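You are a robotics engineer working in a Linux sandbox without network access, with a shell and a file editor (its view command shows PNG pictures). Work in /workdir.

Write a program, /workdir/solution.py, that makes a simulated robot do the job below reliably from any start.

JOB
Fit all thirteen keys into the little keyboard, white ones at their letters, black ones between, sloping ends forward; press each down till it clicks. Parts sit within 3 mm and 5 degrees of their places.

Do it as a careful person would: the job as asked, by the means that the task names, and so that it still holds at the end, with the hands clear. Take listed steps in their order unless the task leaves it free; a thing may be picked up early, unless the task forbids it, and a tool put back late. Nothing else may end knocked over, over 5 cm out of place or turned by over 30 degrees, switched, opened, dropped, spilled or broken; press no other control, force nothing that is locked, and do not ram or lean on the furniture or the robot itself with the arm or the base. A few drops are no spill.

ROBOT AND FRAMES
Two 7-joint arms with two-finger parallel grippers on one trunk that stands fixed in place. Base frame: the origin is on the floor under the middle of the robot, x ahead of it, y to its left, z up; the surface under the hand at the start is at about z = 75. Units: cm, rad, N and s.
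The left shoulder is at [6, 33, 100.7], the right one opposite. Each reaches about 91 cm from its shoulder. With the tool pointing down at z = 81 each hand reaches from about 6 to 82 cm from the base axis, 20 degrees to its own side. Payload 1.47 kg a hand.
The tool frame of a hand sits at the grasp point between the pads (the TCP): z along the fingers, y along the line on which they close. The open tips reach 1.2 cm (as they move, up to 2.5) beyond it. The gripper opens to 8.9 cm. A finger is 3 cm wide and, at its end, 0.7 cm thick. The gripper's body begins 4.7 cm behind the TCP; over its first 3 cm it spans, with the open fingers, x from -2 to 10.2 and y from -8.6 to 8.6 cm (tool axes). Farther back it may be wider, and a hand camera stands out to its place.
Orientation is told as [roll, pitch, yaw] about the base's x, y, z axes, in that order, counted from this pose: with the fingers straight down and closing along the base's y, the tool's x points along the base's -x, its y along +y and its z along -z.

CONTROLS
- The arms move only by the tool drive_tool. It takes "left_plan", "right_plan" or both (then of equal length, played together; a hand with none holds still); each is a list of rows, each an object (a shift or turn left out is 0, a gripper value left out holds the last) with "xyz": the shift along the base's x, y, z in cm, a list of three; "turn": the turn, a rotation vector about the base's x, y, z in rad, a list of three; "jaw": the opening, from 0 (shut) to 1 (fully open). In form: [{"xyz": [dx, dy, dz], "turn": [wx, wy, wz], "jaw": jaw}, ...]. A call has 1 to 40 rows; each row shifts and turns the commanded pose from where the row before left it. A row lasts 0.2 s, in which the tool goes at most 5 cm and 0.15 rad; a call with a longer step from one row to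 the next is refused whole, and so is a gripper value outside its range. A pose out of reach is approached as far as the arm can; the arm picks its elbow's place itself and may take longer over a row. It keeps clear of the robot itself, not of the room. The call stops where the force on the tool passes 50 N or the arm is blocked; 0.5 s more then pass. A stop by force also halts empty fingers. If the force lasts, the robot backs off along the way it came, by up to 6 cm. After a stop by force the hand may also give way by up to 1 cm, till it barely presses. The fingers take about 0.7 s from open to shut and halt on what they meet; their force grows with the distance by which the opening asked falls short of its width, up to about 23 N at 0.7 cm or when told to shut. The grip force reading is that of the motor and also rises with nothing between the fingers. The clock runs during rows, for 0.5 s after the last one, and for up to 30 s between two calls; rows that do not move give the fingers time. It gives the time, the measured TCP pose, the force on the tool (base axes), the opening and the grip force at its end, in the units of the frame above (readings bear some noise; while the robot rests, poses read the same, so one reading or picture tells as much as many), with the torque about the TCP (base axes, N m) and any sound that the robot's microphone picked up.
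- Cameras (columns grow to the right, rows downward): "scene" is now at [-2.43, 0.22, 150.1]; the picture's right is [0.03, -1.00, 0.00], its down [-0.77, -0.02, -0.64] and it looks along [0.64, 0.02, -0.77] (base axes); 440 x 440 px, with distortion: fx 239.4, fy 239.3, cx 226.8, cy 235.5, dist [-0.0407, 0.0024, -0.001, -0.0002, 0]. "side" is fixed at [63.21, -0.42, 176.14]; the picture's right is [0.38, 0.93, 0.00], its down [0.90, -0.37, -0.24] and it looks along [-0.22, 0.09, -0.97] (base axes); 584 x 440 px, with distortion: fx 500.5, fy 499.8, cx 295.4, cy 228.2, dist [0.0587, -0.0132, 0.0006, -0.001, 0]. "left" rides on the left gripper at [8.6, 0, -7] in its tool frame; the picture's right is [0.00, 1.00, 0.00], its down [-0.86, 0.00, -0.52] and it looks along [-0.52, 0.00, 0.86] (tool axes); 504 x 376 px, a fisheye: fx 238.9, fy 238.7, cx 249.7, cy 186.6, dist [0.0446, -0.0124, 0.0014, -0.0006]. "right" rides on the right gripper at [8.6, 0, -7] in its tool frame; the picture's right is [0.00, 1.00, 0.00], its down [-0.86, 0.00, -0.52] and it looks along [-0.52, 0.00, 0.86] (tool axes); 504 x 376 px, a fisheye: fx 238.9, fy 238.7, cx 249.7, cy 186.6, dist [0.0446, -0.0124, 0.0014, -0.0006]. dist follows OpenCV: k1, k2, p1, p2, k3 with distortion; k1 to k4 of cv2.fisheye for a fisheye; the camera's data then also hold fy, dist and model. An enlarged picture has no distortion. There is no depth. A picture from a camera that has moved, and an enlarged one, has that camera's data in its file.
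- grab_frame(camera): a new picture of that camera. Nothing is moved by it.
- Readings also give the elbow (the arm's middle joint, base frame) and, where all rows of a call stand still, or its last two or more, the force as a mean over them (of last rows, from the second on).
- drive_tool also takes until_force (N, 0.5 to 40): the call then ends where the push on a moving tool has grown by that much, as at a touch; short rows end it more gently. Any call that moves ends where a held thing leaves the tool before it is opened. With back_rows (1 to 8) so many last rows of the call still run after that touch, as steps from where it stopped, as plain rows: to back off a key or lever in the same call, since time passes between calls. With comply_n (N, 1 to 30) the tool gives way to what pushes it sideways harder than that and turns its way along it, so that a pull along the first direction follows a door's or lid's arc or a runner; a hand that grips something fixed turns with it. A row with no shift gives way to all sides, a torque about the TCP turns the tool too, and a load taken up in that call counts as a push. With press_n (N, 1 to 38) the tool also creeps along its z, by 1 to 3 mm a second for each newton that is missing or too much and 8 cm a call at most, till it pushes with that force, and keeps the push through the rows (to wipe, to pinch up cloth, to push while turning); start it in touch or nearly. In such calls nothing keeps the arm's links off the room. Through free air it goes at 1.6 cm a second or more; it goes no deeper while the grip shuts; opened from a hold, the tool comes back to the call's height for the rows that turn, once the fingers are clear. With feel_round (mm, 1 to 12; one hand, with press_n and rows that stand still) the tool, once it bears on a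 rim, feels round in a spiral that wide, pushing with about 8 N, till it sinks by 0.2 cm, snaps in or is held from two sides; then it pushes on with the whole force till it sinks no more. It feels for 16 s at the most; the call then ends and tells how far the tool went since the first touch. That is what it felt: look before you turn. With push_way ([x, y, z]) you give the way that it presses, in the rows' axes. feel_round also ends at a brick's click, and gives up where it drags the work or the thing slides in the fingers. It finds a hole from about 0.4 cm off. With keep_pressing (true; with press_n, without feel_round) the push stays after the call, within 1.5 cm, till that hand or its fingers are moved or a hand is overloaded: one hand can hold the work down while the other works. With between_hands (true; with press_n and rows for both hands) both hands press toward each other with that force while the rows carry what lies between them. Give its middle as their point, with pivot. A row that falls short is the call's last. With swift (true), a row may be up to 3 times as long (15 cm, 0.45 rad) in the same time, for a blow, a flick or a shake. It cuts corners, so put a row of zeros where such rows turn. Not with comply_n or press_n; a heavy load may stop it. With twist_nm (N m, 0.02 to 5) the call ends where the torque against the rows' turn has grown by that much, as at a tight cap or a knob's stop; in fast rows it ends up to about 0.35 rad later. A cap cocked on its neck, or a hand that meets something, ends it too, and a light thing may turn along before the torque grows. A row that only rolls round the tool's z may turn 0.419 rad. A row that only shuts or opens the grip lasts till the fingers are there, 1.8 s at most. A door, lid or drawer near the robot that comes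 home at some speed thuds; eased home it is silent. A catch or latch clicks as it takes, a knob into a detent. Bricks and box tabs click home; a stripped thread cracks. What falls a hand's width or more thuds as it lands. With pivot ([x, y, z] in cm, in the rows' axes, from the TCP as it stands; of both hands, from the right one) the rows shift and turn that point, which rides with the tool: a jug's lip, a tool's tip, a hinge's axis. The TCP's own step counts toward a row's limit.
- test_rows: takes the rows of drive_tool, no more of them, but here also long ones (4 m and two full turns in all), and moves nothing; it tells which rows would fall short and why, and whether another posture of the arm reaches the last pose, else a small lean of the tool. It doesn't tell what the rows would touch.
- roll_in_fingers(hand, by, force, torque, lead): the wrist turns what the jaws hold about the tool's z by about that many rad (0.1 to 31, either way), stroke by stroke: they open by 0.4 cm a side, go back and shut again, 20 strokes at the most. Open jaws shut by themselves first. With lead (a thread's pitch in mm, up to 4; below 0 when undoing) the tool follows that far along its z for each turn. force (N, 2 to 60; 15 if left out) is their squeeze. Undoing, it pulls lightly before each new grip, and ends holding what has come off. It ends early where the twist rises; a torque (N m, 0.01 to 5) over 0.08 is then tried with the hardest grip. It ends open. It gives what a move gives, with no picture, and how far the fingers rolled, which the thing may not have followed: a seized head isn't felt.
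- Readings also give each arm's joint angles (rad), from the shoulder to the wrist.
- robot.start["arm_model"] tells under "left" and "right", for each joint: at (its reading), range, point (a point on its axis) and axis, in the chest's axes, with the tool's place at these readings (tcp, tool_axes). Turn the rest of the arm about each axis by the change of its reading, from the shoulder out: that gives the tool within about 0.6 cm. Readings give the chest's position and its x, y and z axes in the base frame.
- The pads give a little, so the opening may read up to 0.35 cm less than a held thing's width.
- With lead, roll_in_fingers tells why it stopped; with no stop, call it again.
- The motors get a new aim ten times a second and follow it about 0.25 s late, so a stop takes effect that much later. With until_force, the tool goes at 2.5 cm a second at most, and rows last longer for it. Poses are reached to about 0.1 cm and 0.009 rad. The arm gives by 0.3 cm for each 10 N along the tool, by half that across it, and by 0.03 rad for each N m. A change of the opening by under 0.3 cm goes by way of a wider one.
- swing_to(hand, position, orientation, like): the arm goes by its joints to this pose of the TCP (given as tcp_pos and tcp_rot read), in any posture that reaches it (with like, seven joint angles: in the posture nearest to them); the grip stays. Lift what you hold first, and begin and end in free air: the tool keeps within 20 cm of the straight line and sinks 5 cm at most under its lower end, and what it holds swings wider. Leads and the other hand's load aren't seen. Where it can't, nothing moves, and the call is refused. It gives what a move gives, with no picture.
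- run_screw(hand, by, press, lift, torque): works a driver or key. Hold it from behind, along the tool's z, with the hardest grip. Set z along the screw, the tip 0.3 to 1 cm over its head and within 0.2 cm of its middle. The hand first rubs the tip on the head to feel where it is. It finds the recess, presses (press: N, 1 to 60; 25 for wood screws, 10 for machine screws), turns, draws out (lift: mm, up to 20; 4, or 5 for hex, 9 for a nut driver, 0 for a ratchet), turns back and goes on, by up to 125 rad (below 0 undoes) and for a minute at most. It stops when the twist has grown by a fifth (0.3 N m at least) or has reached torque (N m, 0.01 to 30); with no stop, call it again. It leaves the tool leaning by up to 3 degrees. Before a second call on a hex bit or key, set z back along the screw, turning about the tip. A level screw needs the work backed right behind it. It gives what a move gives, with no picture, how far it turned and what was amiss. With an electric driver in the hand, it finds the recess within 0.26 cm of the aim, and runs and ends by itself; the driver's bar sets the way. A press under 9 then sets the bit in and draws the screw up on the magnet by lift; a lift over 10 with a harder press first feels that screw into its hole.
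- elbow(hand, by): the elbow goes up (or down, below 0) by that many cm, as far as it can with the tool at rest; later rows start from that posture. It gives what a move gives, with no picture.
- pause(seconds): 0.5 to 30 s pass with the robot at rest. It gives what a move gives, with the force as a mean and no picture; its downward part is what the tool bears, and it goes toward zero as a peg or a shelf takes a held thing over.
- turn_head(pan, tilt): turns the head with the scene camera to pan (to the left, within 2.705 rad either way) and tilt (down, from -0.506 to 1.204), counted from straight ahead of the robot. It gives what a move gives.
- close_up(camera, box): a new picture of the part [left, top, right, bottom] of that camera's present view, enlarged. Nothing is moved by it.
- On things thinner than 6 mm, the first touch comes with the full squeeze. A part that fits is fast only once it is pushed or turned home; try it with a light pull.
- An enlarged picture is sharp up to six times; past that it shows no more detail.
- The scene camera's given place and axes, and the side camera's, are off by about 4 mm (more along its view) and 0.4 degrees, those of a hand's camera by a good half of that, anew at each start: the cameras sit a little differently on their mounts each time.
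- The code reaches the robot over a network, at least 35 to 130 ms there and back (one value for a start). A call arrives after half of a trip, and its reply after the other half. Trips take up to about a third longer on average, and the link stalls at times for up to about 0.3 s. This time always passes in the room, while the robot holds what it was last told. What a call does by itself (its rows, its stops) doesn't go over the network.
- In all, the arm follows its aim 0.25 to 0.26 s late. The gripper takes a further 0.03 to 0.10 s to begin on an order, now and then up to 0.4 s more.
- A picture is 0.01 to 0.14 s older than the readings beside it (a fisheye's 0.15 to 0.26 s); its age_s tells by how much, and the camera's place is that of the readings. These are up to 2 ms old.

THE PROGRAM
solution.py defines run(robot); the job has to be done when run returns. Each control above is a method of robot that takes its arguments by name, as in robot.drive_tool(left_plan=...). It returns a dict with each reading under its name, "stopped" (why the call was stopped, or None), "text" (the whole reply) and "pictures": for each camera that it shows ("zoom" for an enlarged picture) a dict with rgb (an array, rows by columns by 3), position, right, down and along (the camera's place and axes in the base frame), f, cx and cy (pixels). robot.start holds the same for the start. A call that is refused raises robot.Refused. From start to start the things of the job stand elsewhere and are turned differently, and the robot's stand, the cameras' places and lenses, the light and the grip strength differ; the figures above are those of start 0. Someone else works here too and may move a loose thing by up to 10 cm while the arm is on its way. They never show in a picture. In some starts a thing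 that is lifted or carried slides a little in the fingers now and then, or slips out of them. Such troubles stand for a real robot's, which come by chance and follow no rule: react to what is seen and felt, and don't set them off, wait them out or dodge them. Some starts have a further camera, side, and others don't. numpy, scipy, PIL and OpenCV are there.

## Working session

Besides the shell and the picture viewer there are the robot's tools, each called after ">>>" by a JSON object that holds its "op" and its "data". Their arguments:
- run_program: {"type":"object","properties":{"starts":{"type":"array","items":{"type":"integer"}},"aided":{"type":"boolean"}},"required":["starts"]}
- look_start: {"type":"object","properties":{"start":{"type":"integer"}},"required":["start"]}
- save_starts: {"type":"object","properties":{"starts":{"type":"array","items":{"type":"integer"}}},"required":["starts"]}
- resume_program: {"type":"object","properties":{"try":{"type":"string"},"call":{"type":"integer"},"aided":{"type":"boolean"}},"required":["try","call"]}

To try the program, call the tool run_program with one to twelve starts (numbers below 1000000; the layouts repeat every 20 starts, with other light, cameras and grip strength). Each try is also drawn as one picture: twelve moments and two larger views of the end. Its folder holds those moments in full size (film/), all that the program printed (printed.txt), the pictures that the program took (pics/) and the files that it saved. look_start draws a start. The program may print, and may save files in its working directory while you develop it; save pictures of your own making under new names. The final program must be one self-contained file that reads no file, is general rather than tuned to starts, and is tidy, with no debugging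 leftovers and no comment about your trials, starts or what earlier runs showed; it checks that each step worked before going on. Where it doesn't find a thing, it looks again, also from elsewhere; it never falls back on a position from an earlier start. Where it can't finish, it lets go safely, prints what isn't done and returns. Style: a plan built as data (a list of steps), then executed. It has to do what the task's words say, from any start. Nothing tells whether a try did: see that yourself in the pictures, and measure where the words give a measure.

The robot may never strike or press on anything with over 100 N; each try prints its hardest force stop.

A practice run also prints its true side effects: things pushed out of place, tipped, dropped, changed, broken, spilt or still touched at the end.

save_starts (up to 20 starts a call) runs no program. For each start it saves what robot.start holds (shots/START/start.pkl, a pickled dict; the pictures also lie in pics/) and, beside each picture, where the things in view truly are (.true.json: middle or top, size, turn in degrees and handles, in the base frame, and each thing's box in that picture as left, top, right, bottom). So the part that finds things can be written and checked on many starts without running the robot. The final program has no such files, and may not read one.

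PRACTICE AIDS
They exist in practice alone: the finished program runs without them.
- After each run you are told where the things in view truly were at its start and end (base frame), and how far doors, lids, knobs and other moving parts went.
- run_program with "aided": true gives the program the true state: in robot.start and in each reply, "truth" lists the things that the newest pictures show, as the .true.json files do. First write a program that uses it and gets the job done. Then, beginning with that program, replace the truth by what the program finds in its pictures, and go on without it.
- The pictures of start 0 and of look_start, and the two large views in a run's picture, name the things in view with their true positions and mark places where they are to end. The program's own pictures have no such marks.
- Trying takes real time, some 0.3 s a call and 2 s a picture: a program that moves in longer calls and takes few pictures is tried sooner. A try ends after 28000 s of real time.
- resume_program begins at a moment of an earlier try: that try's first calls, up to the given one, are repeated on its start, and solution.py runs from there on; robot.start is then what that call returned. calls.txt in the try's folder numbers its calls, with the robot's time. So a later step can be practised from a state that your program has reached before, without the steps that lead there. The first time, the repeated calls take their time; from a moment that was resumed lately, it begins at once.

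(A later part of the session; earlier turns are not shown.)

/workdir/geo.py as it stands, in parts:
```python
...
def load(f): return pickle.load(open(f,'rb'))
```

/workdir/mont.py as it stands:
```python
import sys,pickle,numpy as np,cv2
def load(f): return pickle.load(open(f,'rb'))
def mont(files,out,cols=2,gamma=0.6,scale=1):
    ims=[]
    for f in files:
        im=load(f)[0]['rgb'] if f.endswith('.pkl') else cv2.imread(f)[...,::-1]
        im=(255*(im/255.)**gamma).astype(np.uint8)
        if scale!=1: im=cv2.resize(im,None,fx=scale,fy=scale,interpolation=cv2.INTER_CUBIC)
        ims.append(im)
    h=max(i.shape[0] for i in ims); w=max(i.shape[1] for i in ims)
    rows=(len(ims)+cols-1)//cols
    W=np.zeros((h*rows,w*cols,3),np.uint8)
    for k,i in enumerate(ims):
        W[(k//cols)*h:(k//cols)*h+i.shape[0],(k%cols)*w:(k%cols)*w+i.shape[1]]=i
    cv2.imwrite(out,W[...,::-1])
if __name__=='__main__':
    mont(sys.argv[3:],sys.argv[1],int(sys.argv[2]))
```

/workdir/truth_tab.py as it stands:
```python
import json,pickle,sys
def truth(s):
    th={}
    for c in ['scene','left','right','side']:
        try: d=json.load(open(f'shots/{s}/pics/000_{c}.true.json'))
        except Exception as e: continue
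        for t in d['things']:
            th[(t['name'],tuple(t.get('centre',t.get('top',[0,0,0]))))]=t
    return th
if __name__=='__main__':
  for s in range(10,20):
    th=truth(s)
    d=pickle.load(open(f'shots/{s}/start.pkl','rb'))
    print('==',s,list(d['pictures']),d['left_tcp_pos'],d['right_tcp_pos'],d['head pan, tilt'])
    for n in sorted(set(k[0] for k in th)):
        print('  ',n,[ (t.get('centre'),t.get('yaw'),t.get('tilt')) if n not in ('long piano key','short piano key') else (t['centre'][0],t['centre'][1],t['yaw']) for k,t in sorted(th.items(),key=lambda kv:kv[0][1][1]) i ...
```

View /workdir/view/m1.png

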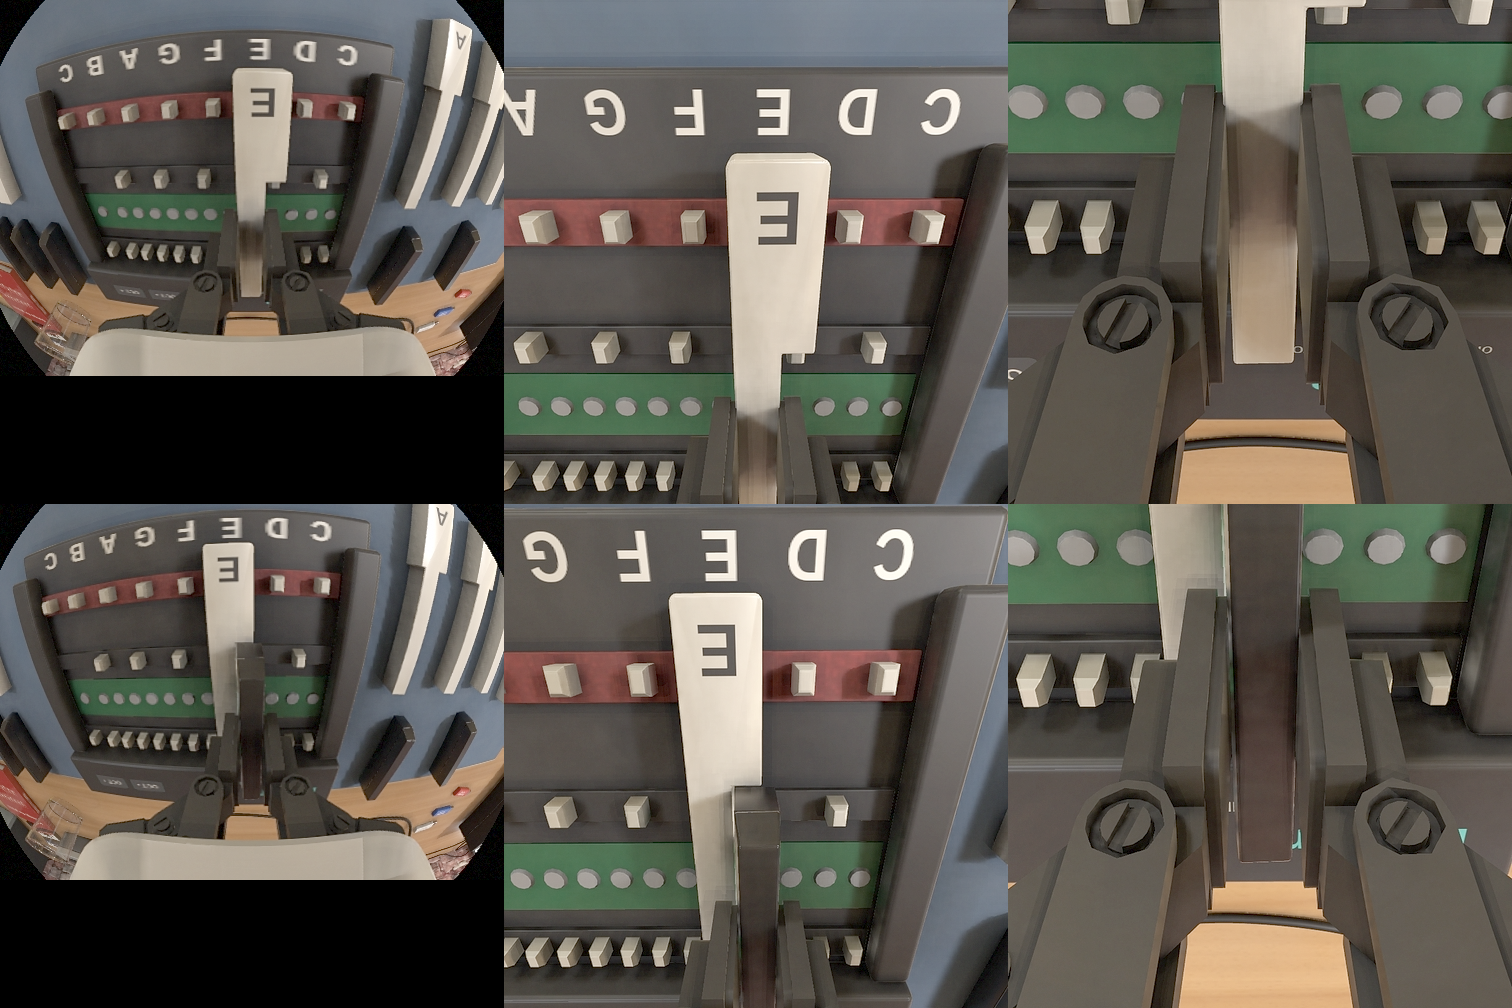

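View /workdir/start0/pics/000_scene.png

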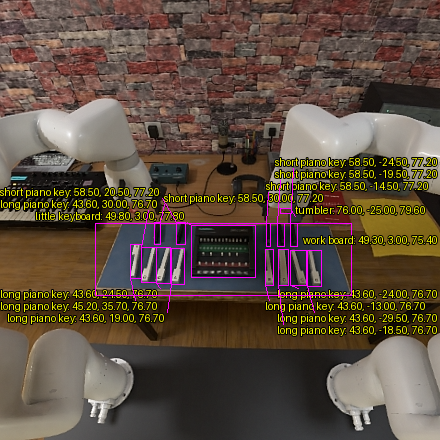

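```bash
cd /workdir && cut -c1-170 runs/005_start0/printed.txt | head -150
```

```text
q0 3.7 [49.75, -0.24, 85.92] [0.0, 0.0, 0.0] [-0.9, -0.3, -0.6] [0.0, 0.0, -0.02] 8.88 []
x [49.86, -0.15, 86.03] [0.0, 0.0, 0.0] [1.34, 0.51, -0.798, 1.854, 0.44, 0.963, -2.793]
x [49.95, -0.12, 86.03] [0.0, 0.0, 0.0] [1.337, 0.513, -0.796, 1.848, 0.442, 0.965, -2.794]
x [49.96, -0.13, 85.93] [0.0, 0.0, 0.0] [1.337, 0.515, -0.796, 1.85, 0.442, 0.963, -2.794]
x [50.07, -0.04, 85.89] [0.0, 0.0, 0.0] [1.333, 0.518, -0.792, 1.843, 0.443, 0.965, -2.794]
x [50.06, -0.04, 85.9] [0.0, 0.0, 0.0] [1.333, 0.518, -0.792, 1.843, 0.443, 0.965, -2.794]
x [50.06, -0.04, 85.9] [0.0, 0.0, 0.0] [1.333, 0.518, -0.792, 1.843, 0.443, 0.965, -2.794]
x [50.14, -0.01, 85.91] [0.0, 0.0, 0.0] [1.33, 0.52, -0.791, 1.84, 0.445, 0.967, -2.796]
x [50.14, -0.02, 85.91] [0.0, 0.0, 0.0] [1.33, 0.52, -0.792, 1.84, 0.445, 0.967, -2.796]
x [50.14, -0.02, 85.91] [0.0, 0.0, 0.0] [1.33, 0.52, -0.792, 1.84, 0.445, 0.967, -2.796]
x [50.14, -0.02, 85.91] [0.0, 0.0, 0.0] [1.33, 0.52, -0.792, 1.84, 0.445, 0.967, -2.796]
y [50.26, -0.02, 86.01] [0.0, 0.0, 0.0] [1.328, 0.522, -0.791, 1.836, 0.443, 0.97, -2.796]
y [50.25, -0.03, 86.01] [0.0, 0.0, 0.0] [1.328, 0.522, -0.791, 1.836, 0.443, 0.97, -2.796]
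y [50.12, 0.07, 86.0] [0.0, 0.0, 0.0] [1.33, 0.52, -0.791, 1.836, 0.443, 0.97, -2.793]
y [50.24, 0.09, 86.03] [0.0, 0.0, 0.0] [1.326, 0.524, -0.789, 1.833, 0.443, 0.972, -2.794]
y [50.25, 0.19, 85.99] [0.0, 0.0, 0.0] [1.326, 0.525, -0.789, 1.831, 0.445, 0.972, -2.793]
y [50.25, 0.19, 86.0] [0.0, 0.0, 0.0] [1.326, 0.525, -0.789, 1.831, 0.445, 0.972, -2.793]
y [50.25, 0.19, 86.0] [0.0, 0.0, 0.0] [1.326, 0.525, -0.789, 1.831, 0.445, 0.972, -2.793]
y [50.25, 0.19, 86.0] [0.0, 0.0, 0.0] [1.326, 0.525, -0.789, 1.831, 0.445, 0.972, -2.793]
y [50.25, 0.19, 86.0] [0.0, 0.0, 0.0] [1.326, 0.525, -0.789, 1.831, 0.445, 0.972, -2.793]
y [50.24, 0.29, 86.0] [0.0, 0.0, 0.0] [1.326, 0.527, -0.787, 1.827, 0.445, 0.974, -2.791]
z [50.24, 0.28, 86.01] [0.0, 0.0, 0.0] [1.326, 0.527, -0.787, 1.827, 0.445, 0.974, -2.791]
z [50.24, 0.28, 86.01] [0.0, 0.0, 0.0] [1.326, 0.527, -0.787, 1.827, 0.445, 0.974, -2.791]
z [50.22, 0.24, 86.04] [0.0, 0.0, 0.0] [1.326, 0.524, -0.787, 1.829, 0.443, 0.974, -2.791]
z [50.24, 0.14, 86.17] [0.0, 0.0, 0.0] [1.326, 0.52, -0.789, 1.831, 0.442, 0.974, -2.791]
z [50.12, 0.13, 86.13] [0.0, 0.0, 0.0] [1.33, 0.518, -0.789, 1.834, 0.44, 0.972, -2.789]
z [50.12, 0.13, 86.13] [0.0, 0.0, 0.0] [1.33, 0.518, -0.789, 1.834, 0.44, 0.972, -2.789]
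z [50.12, 0.13, 86.13] [0.0, 0.0, 0.0] [1.33, 0.518, -0.789, 1.834, 0.44, 0.972, -2.789]
z [50.12, 0.13, 86.13] [0.0, 0.0, 0.0] [1.33, 0.518, -0.789, 1.834, 0.44, 0.972, -2.789]
z [50.12, 0.13, 86.13] [0.0, 0.0, 0.0] [1.33, 0.518, -0.789, 1.834, 0.44, 0.972, -2.789]
z [50.12, 0.13, 86.13] [0.0, 0.0, 0.0] [1.33, 0.518, -0.789, 1.834, 0.44, 0.972, -2.789]
rz [50.22, 0.15, 86.14] [0.0, 0.0, 0.0] [1.326, 0.52, -0.787, 1.831, 0.44, 0.974, -2.791]
rz [50.11, 0.25, 86.15] [0.0, 0.0, 0.0] [1.328, 0.52, -0.787, 1.833, 0.44, 0.974, -2.787]
rz [50.11, 0.25, 86.15] [0.0, 0.0, -0.009] [1.33, 0.52, -0.789, 1.833, 0.44, 0.974, -2.78]
rz [50.11, 0.25, 86.15] [0.0, 0.0, -0.009] [1.33, 0.52, -0.789, 1.833, 0.44, 0.974, -2.78]
rz [50.17, 0.28, 86.21] [0.0, 0.0, -0.009] [1.328, 0.52, -0.787, 1.829, 0.44, 0.976, -2.779]
rz [50.18, 0.27, 86.22] [0.0, 0.0, -0.009] [1.328, 0.52, -0.787, 1.829, 0.44, 0.976, -2.779]
rz [50.15, 0.16, 86.21] [0.0, 0.0, -0.009] [1.328, 0.518, -0.789, 1.833, 0.438, 0.974, -2.78]
rz [50.15, 0.16, 86.21] [0.0, 0.0, -0.018] [1.33, 0.518, -0.789, 1.833, 0.44, 0.974, -2.772]
rx [50.15, 0.16, 86.21] [0.0, 0.0, -0.018] [1.33, 0.518, -0.789, 1.833, 0.44, 0.974, -2.772]
rx [50.09, 0.15, 86.23] [0.0, 0.0, -0.018] [1.33, 0.517, -0.789, 1.834, 0.438, 0.974, -2.772]
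rx [50.15, 0.05, 86.26] [-0.009, 0.0, -0.017] [1.33, 0.52, -0.791, 1.829, 0.431, 0.981, -2.765]
rx [50.15, 0.07, 86.28] [-0.009, 0.0, -0.017] [1.332, 0.518, -0.791, 1.829, 0.429, 0.981, -2.765]
rx [50.11, 0.18, 86.26] [-0.009, 0.0, -0.017] [1.33, 0.52, -0.791, 1.827, 0.431, 0.981, -2.763]
rx [50.22, 0.17, 86.17] [-0.009, 0.0, -0.017] [1.326, 0.525, -0.787, 1.824, 0.433, 0.981, -2.766]
rx [50.22, 0.16, 86.18] [-0.009, 0.0, -0.017] [1.326, 0.525, -0.787, 1.824, 0.433, 0.981, -2.766]
rx [50.13, 0.2, 86.17] [-0.018, 0.0, -0.017] [1.332, 0.527, -0.789, 1.822, 0.424, 0.984, -2.758]
down 66.3 [44.73, -13.33, 79.41] [0.007, -0.007, 0.037] [0.9, 0.8, -0.2] [0.0, -0.02, -0.01] 2.96 []
grip 67.4 [44.73, -13.33, 79.42] [0.007, -0.007, 0.037] [0.2, 0.3, 0.2] [0.01, -0.01, -0.02] 1.32 []
hover 74.7 [49.4, 6.11, 83.14] [-0.006, -0.004, 0.003] [-0.1, -0.7, 0.1] [0.02, 0.02, -0.01] 1.32 []
  h=1.62 75.9 [49.51, 6.12, 83.04] [-0.006, -0.004, 0.003] [-0.2, 0.9, -0.7] [0.03, 0.0, 0.0] 1.32 []
  h=1.52 76.8 [49.39, 6.13, 82.94] [-0.006, -0.004, 0.003] [-0.6, 0.4, 0.4] [0.0, -0.01, -0.03] 1.32 []
  h=1.43 77.8 [49.39, 6.03, 82.85] [-0.006, -0.004, 0.003] [0.1, 1.0, 0.3] [-0.01, 0.0, -0.03] 1.32 []
  h=1.31 78.7 [49.39, 6.03, 82.73] [-0.006, -0.004, 0.003] [0.3, -0.5, -0.3] [0.0, -0.01, 0.01] 1.32 []
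  h=1.21 79.7 [49.5, 6.03, 82.63] [-0.006, -0.004, 0.003] [-0.1, -0.5, -0.3] [0.0, -0.02, 0.0] 1.32 []
  h=1.11 80.6 [49.42, 5.98, 82.53] [-0.004, -0.004, 0.001] [-0.1, 1.0, 0.0] [-0.02, 0.03, 0.01] 1.32 []
  h=1.04 81.5 [49.42, 6.02, 82.46] [-0.004, -0.004, 0.001] [0.1, 0.1, 1.2] [-0.01, 0.01, -0.03] 1.32 []
  h=0.96 82.5 [49.43, 6.04, 82.38] [-0.004, -0.002, 0.001] [0.9, 2.4, 0.9] [0.05, 0.05, -0.07] 1.32 []
  h=0.87 83.4 [49.41, 6.03, 82.29] [-0.002, -0.003, 0.0] [0.2, 2.7, 0.1] [0.08, 0.01, -0.11] 1.32 []
  h=0.82 84.4 [49.41, 6.03, 82.24] [0.0, -0.003, 0.0] [0.2, 2.6, 0.7] [0.11, 0.04, -0.12] 1.32 []
  h=0.65 85.3 [49.42, 6.01, 82.07] [0.0, -0.003, 0.0] [0.1, 2.6, 1.2] [0.1, -0.01, -0.1] 1.32 []
open 86.5 [49.42, 5.94, 82.08] [-0.009, -0.003, 0.0] [-0.8, 0.0, -0.1] [-0.01, -0.01, 0.02] 1.84 []
touch h=0.22 93.1 [48.8, 6.01, 82.27] [-0.009, -0.003, 0.0] [-1.0, -0.3, 1.0] [0.03, -0.03, 0.01] 0.0 ['stopped in row 13 (right hand): the force on the tool changed by a
  h=0.21 94.2 [48.81, 6.02, 82.26] [-0.009, -0.003, 0.002] [0.6, 0.7, 2.3] [0.02, 0.02, -0.04] 0.0 []
  h=0.20 95.4 [48.81, 5.99, 82.25] [-0.007, -0.003, 0.002] [0.0, -0.2, 4.9] [0.05, 0.04, 0.01] 0.0 []
  h=0.20 96.5 [48.8, 6.02, 82.25] [-0.007, -0.005, 0.0] [-0.4, 0.4, 5.5] [0.04, -0.03, -0.03] 0.0 []
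  h=0.19 97.7 [48.8, 6.0, 82.24] [-0.005, -0.006, 0.0] [-0.1, -0.4, 6.7] [0.05, 0.04, 0.01] 0.0 []
  h=0.18 98.8 [48.82, 6.01, 82.23] [-0.005, -0.004, 0.002] [-2.9, -1.0, 8.9] [-0.01, 0.12, -0.03] 0.0 []
  h=0.18 100.0 [48.83, 6.01, 82.23] [-0.002, -0.002, 0.002] [-3.0, -1.6, 9.6] [-0.01, 0.08, 0.02] 0.0 []
  h=0.08 101.1 [48.8, 6.0, 82.13] [-0.002, -0.002, 0.002] [-3.1, -2.4, 11.6] [-0.01, 0.18, 0.01] 0.0 ['heard: snap']
  h=0.08 102.3 [48.81, 6.0, 82.13] [-0.002, -0.002, 0.002] [-3.7, -1.6, 12.8] [-0.06, 0.18, 0.01] 0.0 []
  h=0.08 103.4 [48.81, 6.0, 82.13] [-0.002, -0.002, 0.002] [-4.1, -2.8, 12.6] [-0.07, 0.19, 0.05] 0.0 []
  h=0.08 104.5 [48.82, 6.0, 82.13] [-0.002, 0.0, 0.002] [-6.2, -3.6, 16.1] [-0.1, 0.24, 0.03] 0.0 []
  h=0.08 105.9 [48.82, 6.01, 82.13] [-0.002, 0.0, 0.002] [-5.8, -4.1, 17.6] [-0.11, 0.2, 0.05] 0.0 []
  h=0.08 107.0 [48.83, 6.01, 82.13] [-0.002, 0.0, 0.002] [-7.4, -4.1, 20.2] [-0.12, 0.25, 0.04] 0.0 []
  h=0.07 108.2 [48.83, 6.02, 82.12] [-0.002, -0.002, 0.002] [-7.4, -6.0, 21.3] [-0.12, 0.32, 0.06] 0.0 []
  h=0.07 109.3 [48.84, 6.03, 82.12] [-0.002, 0.0, 0.002] [-9.5, -7.0, 24.8] [-0.21, 0.34, 0.07] 0.0 []
  h=0.07 110.5 [48.84, 6.04, 82.12] [-0.003, 0.0, 0.002] [-7.2, -7.6, 23.9] [-0.22, 0.29, 0.1] 0.0 []
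  h=0.07 111.6 [48.84, 6.04, 82.12] [-0.002, -0.002, 0.002] [-7.6, -7.7, 24.2] [-0.19, 0.32, 0.09] 0.0 []
  h=0.07 112.8 [48.85, 6.05, 82.12] [-0.002, 0.0, 0.002] [-8.5, -8.6, 27.4] [-0.22, 0.35, 0.06] 0.0 []
  h=0.07 113.9 [48.85, 6.05, 82.12] [0.0, -0.002, 0.002] [-10.1, -8.9, 29.2] [-0.19, 0.41, 0.05] 0.0 []
down 120.9 [58.59, -14.43, 79.81] [0.004, 0.002, -0.07] [-0.1, -0.3, -0.3] [-0.01, -0.01, 0.0] 3.01 []
grip 122.1 [58.59, -14.42, 79.82] [0.004, 0.0, -0.07] [-0.1, -1.0, 0.1] [0.0, 0.02, -0.01] 1.25 []
hover 128.3 [50.85, 7.51, 83.54] [0.0, -0.002, 0.0] [-0.2, -0.4, -1.2] [0.0, -0.01, 0.03] 1.25 []
  h=1.61 129.4 [50.75, 7.49, 83.43] [0.0, -0.003, 0.0] [0.9, -0.7, -0.4] [-0.03, -0.08, 0.04] 1.25 []
  h=1.62 130.4 [50.75, 7.51, 83.44] [0.0, -0.003, 0.0] [0.4, -0.3, -0.1] [-0.03, -0.04, 0.04] 1.25 []
  h=1.48 131.3 [50.75, 7.56, 83.3] [0.0, -0.002, 0.0] [2.5, 0.4, -0.4] [0.0, -0.04, -0.02] 1.25 []
  h=1.38 132.2 [50.75, 7.6, 83.2] [0.0, 0.0, 0.0] [3.3, 0.4, 1.4] [-0.01, 0.0, 0.0] 1.25 []
  h=1.23 133.2 [50.75, 7.62, 83.05] [0.0, 0.0, 0.0] [2.4, -0.7, 0.9] [-0.03, -0.07, 0.05] 1.25 []
  h=1.15 134.1 [50.75, 7.61, 82.97] [0.0, 0.0, 0.0] [2.8, 0.5, 1.7] [0.01, -0.06, 0.01] 1.25 []
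  h=1.15 135.1 [50.75, 7.61, 82.97] [0.0, 0.0, 0.0] [2.7, 0.5, 0.8] [0.02, -0.09, 0.03] 1.25 []
  h=1.07 136.0 [50.75, 7.6, 82.89] [0.0, 0.0, 0.0] [2.6, -0.7, 1.5] [-0.02, -0.07, 0.03] 1.25 []
  h=1.02 137.0 [50.75, 7.58, 82.84] [0.001, -0.002, 0.0] [4.0, 1.1, 1.2] [0.03, -0.13, 0.02] 1.25 []
  h=0.83 137.9 [50.8, 7.54, 82.65] [0.001, -0.002, 0.0] [4.2, 0.9, 1.5] [-0.01, -0.16, -0.03] 1.25 []
  h=0.57 138.9 [50.8, 7.58, 82.39] [0.0, -0.002, 0.0] [3.3, -0.3, 0.7] [0.01, -0.11, -0.01] 1.25 []
  h=0.42 139.8 [50.8, 7.59, 82.24] [0.0, 0.0, 0.0] [2.1, -0.1, 0.8] [-0.02, -0.08, -0.02] 1.25 []
  h=0.38 140.8 [50.81, 7.59, 82.2] [-0.002, 0.0, 0.0] [2.2, -1.0, 2.8] [-0.05, -0.05, -0.02] 1.25 []
  h=0.38 141.7 [50.81, 7.59, 82.2] [-0.002, 0.0, 0.0] [1.8, -1.4, 2.8] [-0.06, -0.06, 0.0] 1.25 []
  h=0.38 142.7 [50.81, 7.59, 82.2] [-0.002, 0.0, 0.0] [2.4, -0.8, 1.6] [-0.09, -0.07, -0.01] 1.25 []
  h=0.38 143.6 [50.8, 7.58, 82.2] [0.001, -0.002, 0.0] [3.3, 0.9, 4.5] [-0.03, -0.08, -0.01] 1.25 []
  h=0.38 144.6 [50.8, 7.58, 82.2] [0.0, 0.0, 0.0] [2.1, -0.7, 6.1] [-0.07, -0.06, -0.01] 1.25 []
open 146.1 [50.8, 7.58, 82.21] [-0.002, 0.001, 0.0] [0.1, 0.1, 0.5] [0.0, -0.01, -0.07] 1.88 []
touch h=0.20 152.9 [50.7, 7.53, 83.35] [-0.002, 0.001, 0.0] [-1.0, 0.8, 0.7] [0.01, 0.01, -0.01] 0.0 ['stopped in row 13 (right hand): the force on the tool changed by as
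  h=0.20 154.1 [50.72, 7.54, 83.35] [-0.002, 0.001, 0.0] [0.5, -0.5, 1.7] [0.0, 0.04, -0.01] 0.0 []
  h=0.19 155.2 [50.72, 7.52, 83.34] [0.0, 0.001, 0.0] [0.2, 1.5, 3.9] [0.05, 0.01, 0.06] 0.0 []
  h=0.18 156.4 [50.74, 7.56, 83.33] [-0.002, 0.001, 0.0] [-0.7, -0.5, 4.5] [-0.03, 0.04, -0.02] 0.0 []
  h=0.20 157.5 [50.78, 7.6, 83.35] [-0.002, 0.001, 0.0] [-2.1, -1.6, 7.1] [-0.04, 0.1, -0.01] 0.0 []
  h=0.20 158.7 [50.76, 7.58, 83.35] [0.0, 0.0, 0.0] [-1.0, 0.3, 7.6] [-0.02, 0.05, 0.0] 0.0 []
  h=0.10 159.8 [50.75, 7.56, 83.25] [0.0, 0.001, 0.0] [-3.6, -2.5, 9.4] [-0.06, 0.05, 0.01] 0.0 ['heard: snap']
  h=0.10 161.0 [50.75, 7.56, 83.25] [0.002, 0.002, 0.0] [-4.6, -2.2, 11.0] [-0.07, 0.07, 0.0] 0.0 []
  h=0.10 162.1 [50.76, 7.56, 83.25] [0.0, 0.002, 0.0] [-5.8, -3.8, 13.8] [-0.09, 0.17, 0.01] 0.0 []
  h=0.10 163.2 [50.76, 7.56, 83.25] [0.002, 0.002, 0.0] [-5.1, -2.7, 13.3] [-0.07, 0.11, -0.01] 0.0 []
  h=0.10 164.4 [50.76, 7.56, 83.25] [0.002, 0.0, 0.0] [-3.7, -3.2, 13.1] [-0.03, 0.11, -0.01] 0.0 []
  h=0.10 165.5 [50.76, 7.56, 83.25] [0.002, 0.0, 0.0] [-4.6, -2.8, 16.0] [-0.07, 0.12, 0.02] 0.0 []
  h=0.10 166.7 [50.77, 7.56, 83.25] [0.002, 0.0, 0.0] [-4.6, -3.7, 16.9] [-0.07, 0.17, 0.03] 0.0 []
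  h=0.10 167.8 [50.77, 7.57, 83.25] [0.003, 0.0, 0.0] [-4.9, -3.2, 19.2] [-0.11, 0.18, -0.02] 0.0 []
  h=0.09 169.0 [50.78, 7.58, 83.24] [0.003, 0.0, 0.0] [-5.0, -4.2, 18.9] [-0.11, 0.21, 0.0] 0.0 []
  h=0.09 170.2 [50.79, 7.58, 83.24] [0.002, 0.002, 0.0] [-8.5, -5.9, 21.1] [-0.15, 0.22, 0.0] 0.0 []
  h=0.09 171.3 [50.79, 7.59, 83.24] [0.002, 0.0, 0.0] [-7.6, -7.4, 22.3] [-0.17, 0.23, 0.06] 0.0 []
  h=0.09 172.5 [50.8, 7.6, 83.24] [0.002, 0.0, 0.0] [-8.8, -7.4, 25.0] [-0.2, 0.2, 0.05] 0.0 []
  h=0.09 173.6 [50.8, 7.6, 83.24] [0.003, 0.0, 0.0] [-7.8, -6.6, 25.5] [-0.18, 0.24, 0.01] 0.0 []
```

```bash
cd /workdir && python3 -c "
from truth_tab import *
import pickle
for s in range(20):
    th=truth(s)
    d=pickle.load(open(f'shots/{s}/start.pkl','rb'))
    g=lambda n:[(t['centre'][0],t['centre'][1],t['yaw']) for k,t in sorted(th.items(),key=lambda kv:kv[0][1][1]) if k[0]==n]
    print(s,'side' in d['pictures'],'L',d['left_tcp_pos'],'R',d['right_tcp_pos'],'board',g('work board'),'kb',g('little keyboard'))
    print('    W',g('long piano key'))
    print('    B',g('short piano key'))
"; python3 -c "
import json;print(json.dumps(json.load(open('/workdir/shots/0/pics/000_scene.true.json')))[:1500])"
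```

```text
0 True L [44.94, 25.68, 103.62] R [44.09, -14.05, 102.86] board [(49.3, 3.0, -90.0)] kb [(49.8, 3.0, -90.0)]
    W [(43.6, -29.5, -92.0), (43.6, -24.0, -86.0), (43.6, -18.5, -93.0), (43.6, -13.0, -88.0), (43.6, 19.0, -92.0), (43.6, 24.5, -93.0), (43.6, 30.0, -89.0), (45.2, 35.7, 96.0)]
    B [(58.5, -24.5, -92.0), (58.5, -19.5, -87.0), (58.5, -14.5, -94.0), (58.5, 20.5, -96.0), (58.5, 30.0, -85.0)]
1 True L [42.19, 18.97, 107.75] R [44.17, -13.77, 100.61] board [(49.3, 3.0, -90.0)] kb [(49.8, 3.0, -90.0)]
    W [(43.6, -29.5, -92.0), (43.6, -24.0, -86.0), (43.6, -18.5, -93.0), (43.6, -13.0, -88.0), (43.6, 19.0, -92.0), (44.3, 26.3, 90.0), (43.6, 30.0, -89.0), (43.6, 35.5, -87.0)]
    B [(58.5, -24.5, -92.0), (58.5, -19.5, -87.0), (58.5, -14.5, -94.0), (58.5, 20.5, -96.0), (58.5, 30.0, -85.0)]
2 True L [38.61, 6.53, 110.68] R [41.45, -20.55, 108.45] board [(44.3, -7.0, -90.0)] kb [(44.8, -7.0, -90.0)]
    W [(38.6, -39.5, -92.0), (38.6, -34.0, -86.0), (38.6, -28.5, -93.0), (38.6, -23.0, -88.0), (37.5, 9.8, 86.0), (38.6, 14.5, -93.0), (38.6, 20.0, -89.0), (38.6, 25.5, -87.0)]
    B [(54.8, -34.0, 83.0), (53.5, -29.5, -87.0), (53.5, -24.5, -94.0), (53.5, 10.5, -96.0), (53.5, 20.0, -85.0)]
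3 True L [35.54, 16.41, 110.87] R [42.91, -17.38, 107.13] board [(54.3, -2.0, -90.0)] kb [(54.8, -2.0, -90.0)]
    W [(48.6, -34.5, -92.0), (48.6, -29.0, -86.0), (48.6, -23.5, -93.0), (48.6, -18.0, -88.0), (48.6, 14.0, -92.0), (48.6, 19.5, -93.0), (48.6, 25.0, -89.0), (51.8, 32.5, -64.0)]
    B [(63.5, -29.5, -92.0), (63.5, -24.5, -87.0), (63.5, -19.5, -94.0), (63.5, 15.5, -96.0), (63.5, 25.0, -85.0)]
4 True L [36.54, 14.14, 110.16] R [41.06, -21.37, 107.96] board [(54.3, -7.0, -90.0)] kb [(54.8, -7.0, -90.0)]
    W [(48.6, -39.5, -92.0), (48.6, -34.0, -86.0), (48.6, -28.5, -93.0), (48.6, -23.0, -88.0), (48.6, 9.0, -92.0), (48.6, 14.5, -93.0), (48.6, 20.0, -89.0), (51.8, 27.5, 55.0)]
    B [(63.5, -34.5, -92.0), (63.5, -29.5, -87.0), (63.5, -24.5, -94.0), (63.5, 10.5, -96.0), (63.5, 20.0, -85.0)]
5 True L [39.98, 23.28, 105.25] R [41.89, -19.63, 106.46] board [(59.3, 3.0, -90.0)] kb [(60.9, 3.5, 175.0)]
    W [(53.6, -29.5, -92.0), (53.6, -24.0, -86.0), (53.6, -18.5, -93.0), (53.6, -13.0, -88.0), (53.6, 19.0, -92.0), (53.6, 24.5, -93.0), (53.6, 30.0, -89.0), (53.6, 35.5, -87.0)]
    B [(68.5, -24.5, -92.0), (68.5, -19.5, -87.0), (68.5, -14.5, -94.0), (68.5, 20.5, -96.0), (68.5, 30.0, -85.0)]
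6 True L [35.94, 15.53, 110.09] R [40.4, -22.62, 107.02] board [(54.3, -2.0, -90.0)] kb [(54.8, -2.0, -90.0)]
    W [(48.6, -34.5, -92.0), (48.6, -29.0, -86.0), (48.6, -23.5, -93.0), (48.6, -18.0, -88.0), (48.6, 14.0, -92.0), (48.6, 19.5, -93.0), (48.6, 25.0, -89.0), (48.6, 30.5, -87.0)]
    B [(63.5, -29.5, -92.0), (63.5, -24.5, -87.0), (63.5, -19.5, -94.0), (63.5, 15.5, -96.0), (63.5, 25.0, -85.0)]
7 True L [35.67, 16.16, 110.53] R [36.25, -14.85, 109.95] board [(49.3, 3.0, -90.0)] kb [(49.8, 3.0, -90.0)]
    W [(43.6, -29.5, -92.0), (43.6, -24.0, -86.0), (43.6, -18.5, -93.0), (43.6, -13.0, -88.0), (43.6, 19.0, -92.0), (43.6, 24.5, -93.0), (43.6, 30.0, -89.0), (43.6, 35.5, -87.0)]
    B [(58.5, -24.5, -92.0), (58.5, -19.5, -87.0), (58.5, -14.5, -94.0), (60.0, 21.9, 143.0), (58.5, 30.0, -85.0)]
8 True L [35.5, 16.5, 110.76] R [37.37, -11.76, 111.4] board [(49.3, 3.0, -90.0)] kb [(49.8, 3.0, -90.0)]
    W [(40.3, -29.8, 98.0), (43.6, -24.0, -86.0), (43.6, -18.5, -93.0), (43.6, -13.0, -88.0), (43.6, 19.0, -92.0), (43.6, 24.5, -93.0), (43.6, 30.0, -89.0), (43.6, 35.5, -87.0)]
    B [(59.9, -26.4, -143.0), (58.5, -19.5, -87.0), (58.5, -14.5, -94.0), (58.5, 20.5, -96.0), (58.5, 30.0, -85.0)]
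9 True L [35.2, 17.13, 109.67] R [37.98, -9.56, 108.04] board [(49.3, 3.0, -90.0)] kb [(48.3, 3.4, -86.0)]
    W [(43.6, -29.5, -92.0), (43.6, -24.0, -86.0), (43.6, -18.5, -93.0), (43.6, -13.0, -88.0), (43.6, 19.0, -92.0), (43.6, 24.5, -93.0), (43.6, 30.0, -89.0), (43.6, 35.5, -87.0)]
    B [(58.5, -24.5, -92.0), (58.5, -19.5, -87.0), (58.5, -14.5, -94.0), (58.5, 20.5, -96.0), (58.5, 30.0, -85.0)]
10 True L [44.17, 13.8, 102.96] R [35.83, -15.74, 110.16] board [(39.3, -2.0, -90.0)] kb [(39.8, -2.0, -90.0)]
    W [(33.6, -34.5, -92.0), (33.6, -29.0, -86.0), (33.6, -23.5, -93.0), (33.6, -18.0, -88.0), (33.6, 14.0, -92.0), (33.6, 19.5, -93.0), (33.6, 25.0, -89.0), (33.3, 32.0, 74.0)]
    B [(48.5, -29.5, -92.0), (48.5, -24.5, -87.0), (48.5, -19.5, -94.0), (48.5, 15.5, -96.0), (48.5, 25.0, -85.0)]
11 True L [46.05, 28.59, 101.94] R [48.3, -12.22, 100.85] board [(39.3, 3.0, -90.0)] kb [(41.9, 2.7, 10.0)]
    W [(33.6, -29.5, -92.0), (33.6, -24.0, -86.0), (33.6, -18.5, -93.0), (33.6, -13.0, -88.0), (33.6, 19.0, -92.0), (30.5, 24.6, 97.0), (33.6, 30.0, -89.0), (33.6, 35.5, -87.0)]
    B [(48.5, -24.5, -92.0), (48.5, -19.5, -87.0), (48.5, -14.5, -94.0), (48.5, 20.5, -96.0), (48.5, 30.0, -85.0)]
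12 True L [41.79, 19.86, 104.81] R [49.3, -26.55, 101.85] board [(59.3, -2.0, -90.0)] kb [(59.8, -2.0, -90.0)]
    W [(53.6, -34.5, -92.0), (53.6, -29.0, -86.0), (53.6, -23.5, -93.0), (53.6, -18.0, -88.0), (53.6, 14.0, -92.0), (53.6, 19.5, -93.0), (53.6, 25.0, -89.0), (53.6, 30.5, -87.0)]
    B [(70.3, -30.0, -101.0), (68.5, -24.5, -87.0), (68.5, -19.5, -94.0), (70.3, 15.5, -67.0), (68.5, 25.0, -85.0)]
13 True L [44.32, 13.33, 104.16] R [40.66, -22.08, 106.73] board [(39.3, -7.0, -90.0)] kb [(39.8, -7.0, -90.0)]
    W [(33.6, -39.5, -92.0), (33.6, -34.0, -86.0), (33.6, -28.5, -93.0), (33.6, -23.0, -88.0), (33.6, 9.0, -92.0), (33.6, 14.5, -93.0), (33.6, 20.0, -89.0), (29.8, 25.3, 96.0)]
    B [(48.5, -34.5, -92.0), (48.5, -29.5, -87.0), (48.5, -24.5, -94.0), (48.5, 10.5, -96.0), (48.5, 20.0, -85.0)]
14 True L [45.07, 10.58, 103.45] R [39.45, -31.44, 104.63] board [(44.3, -12.0, -90.0)] kb [(44.8, -12.0, -90.0)]
    W [(38.6, -44.5, -92.0), (38.6, -39.0, -86.0), (38.6, -33.5, -93.0), (38.6, -28.0, -88.0), (38.6, 4.0, -92.0), (38.6, 9.5, -93.0), (38.6, 15.0, -89.0), (38.6, 20.5, -87.0)]
    B [(53.5, -39.5, -92.0), (53.5, -34.5, -87.0), (53.5, -29.5, -94.0), (53.5, 5.5, -96.0), (53.5, 15.0, -85.0)]
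15 True L [45.3, 9.52, 102.86] R [35.49, -16.51, 111.37] board [(59.3, -7.0, -90.0)] kb [(59.8, -7.0, -90.0)]
    W [(53.6, -39.5, -92.0), (53.6, -34.0, -86.0), (52.7, -29.1, -91.0), (53.6, -23.0, -88.0), (53.6, 9.0, -92.0), (53.6, 14.5, -93.0), (53.6, 20.0, -89.0), (53.6, 25.5, -87.0)]
    B [(68.5, -34.5, -92.0), (68.5, -29.5, -87.0), (70.0, -23.7, 131.0), (68.5, 10.5, -96.0), (69.1, 21.3, 101.0)]
16 True L [43.42, 15.99, 102.82] R [43.22, -16.58, 102.76] board [(49.3, -2.0, -90.0)] kb [(49.8, -2.0, -90.0)]
    W [(43.6, -34.5, -92.0), (43.6, -29.0, -86.0), (43.6, -23.5, -93.0), (42.1, -18.9, 87.0), (43.6, 14.0, -92.0), (43.6, 19.5, -93.0), (43.6, 25.0, -89.0), (43.6, 30.5, -87.0)]
    B [(58.5, -29.5, -92.0), (58.5, -24.5, -87.0), (58.5, -19.5, -94.0), (58.5, 17.4, -95.0), (58.5, 25.0, -85.0)]
17 True L [46.06, 32.1, 105.62] R [37.38, -11.63, 110.6] board [(44.3, 8.0, -90.0)] kb [(44.8, 8.0, -90.0)]
    W [(38.6, -24.5, -92.0), (38.6, -19.0, -86.0), (38.6, -13.5, -93.0), (38.6, -8.0, -88.0), (38.6, 24.0, -92.0), (38.6, 29.5, -93.0), (38.6, 35.0, -89.0), (38.6, 40.5, -87.0)]
    B [(53.5, -19.5, -92.0), (53.5, -14.5, -87.0), (54.5, -8.0, -118.0), (53.7, 27.4, 176.0), (53.5, 35.0, -85.0)]
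18 True L [47.37, 23.85, 100.74] R [37.24, -12.13, 109.77] board [(49.3, 3.0, -90.0)] kb [(49.8, 3.0, -90.0)]
    W [(43.6, -29.5, -92.0), (43.6, -24.0, -86.0), (43.6, -18.5, -93.0), (43.6, -13.0, -88.0), (43.6, 19.0, -92.0), (43.6, 24.5, -93.0), (43.6, 30.0, -89.0), (43.6, 35.5, -87.0)]
    B [(58.5, -24.5, -92.0), (58.5, -19.5, -87.0), (58.5, -14.5, -94.0), (58.5, 20.5, -96.0), (58.5, 29.0, -14.0)]
19 True L [41.72, 20.06, 108.31] R [43.46, -15.88, 104.29] board [(54.3, -2.0, -90.0)] kb [(58.8, -1.7, 90.0)]
    W [(48.6, -34.5, -92.0), (48.6, -29.0, -86.0), (48.6, -23.5, -93.0), (48.6, -18.0, -88.0), (48.6, 14.0, -92.0), (48.6, 19.5, -93.0), (48.6, 25.0, -89.0), (48.5, 32.0, -104.0)]
    B [(63.5, -29.5, -92.0), (63.5, -24.5, -87.0), (63.5, -19.5, -94.0), (63.5, 15.5, -96.0), (63.5, 25.0, -85.0)]
{"time_s": 0.0, "things": [{"name": "little keyboard", "centre": [49.8, 3.0, 77.8], "size": [22.4, 21.0, 4.1], "yaw": -90.0, "tilt": 0, "foot_top_z": [75.8, 79.9], "box": [191, 225, 255, 277]}, {"name": "long piano key", "centre": [43.6, -24.0, 76.7], "size": [2.2, 14.0, 1.8], "yaw": -86.0, "tilt": 0, "foot_top_z": [75.8, 77.6], "box": [290, 250, 306, 285]}, {"name": "long piano key", "centre": [43.6, 24.5, 76.7], "size": [2.2, 14.0, 1.8], "yaw": -93.0, "tilt": 0, "foot_top_z": [75.8, 77.6], "box": [156, 247, 170, 283]}, {"name": "long piano key", "centre": [43.6, -13.0, 76.7], "size": [2.2, 14.0, 1.8], "yaw": -88.0, "tilt": 0, "foot_top_z": [75.8, 77.6], "box": [265, 249, 273, 285]}, {"name": "long piano key", "centre": [45.2, 35.7, 76.7], "size": [2.2, 14.0, 1.8], "yaw": 96.0, "tilt": 0, "foot_top_z": [75.8, 77.6], "box": [130, 244, 141, 278]}, {"name": "long piano key", "centre": [43.6, -29.5, 76.7], "size": [2.2, 14.0, 1.8], "yaw": -92.0, "tilt": 0, "foot_top_z": [75.8, 77.6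], "box": [307, 250, 321, 286]}, {"name": "long piano key", "centre": [43.6, 19.0, 76.7], "size": [2.2, 14.0, 1.8], "yaw": -92.0, "tilt": 0, "foot_top_z": [75.8, 77.6], "box": [171, 248, 184, 284]}, {"name": "long piano key", "centre": [43.6, 30.0, 76.7], "size": [2.2, 14.0, 1.8], "yaw": -89.0, "tilt": 0, "foot_top_z": [75.8, 77.6], "box": [141, 247, 156, 282]}, {"name": "long piano key", "centre": [43.6, -18.5, 76.7], "size": [2.2, 14.0, 1.8], "yaw": -93.0, "tilt": 0, "foot_top_z": [75.8, 77.6], "box"
```

```bash
cd /workdir && python3 mont.py view/m1.png 3 shots/5/pics/000_left.png shots/5/pics/000_right.png shots/5/pics/000_scene.png shots/11/pics/000_left.png shots/11/pics/000_right.png shots/11/pics/000_scene.png shots/14/pics/000_left.png shots/14/pics/000_right.png shots/14/pics/000_scene.png
```

```text
(no output)
```

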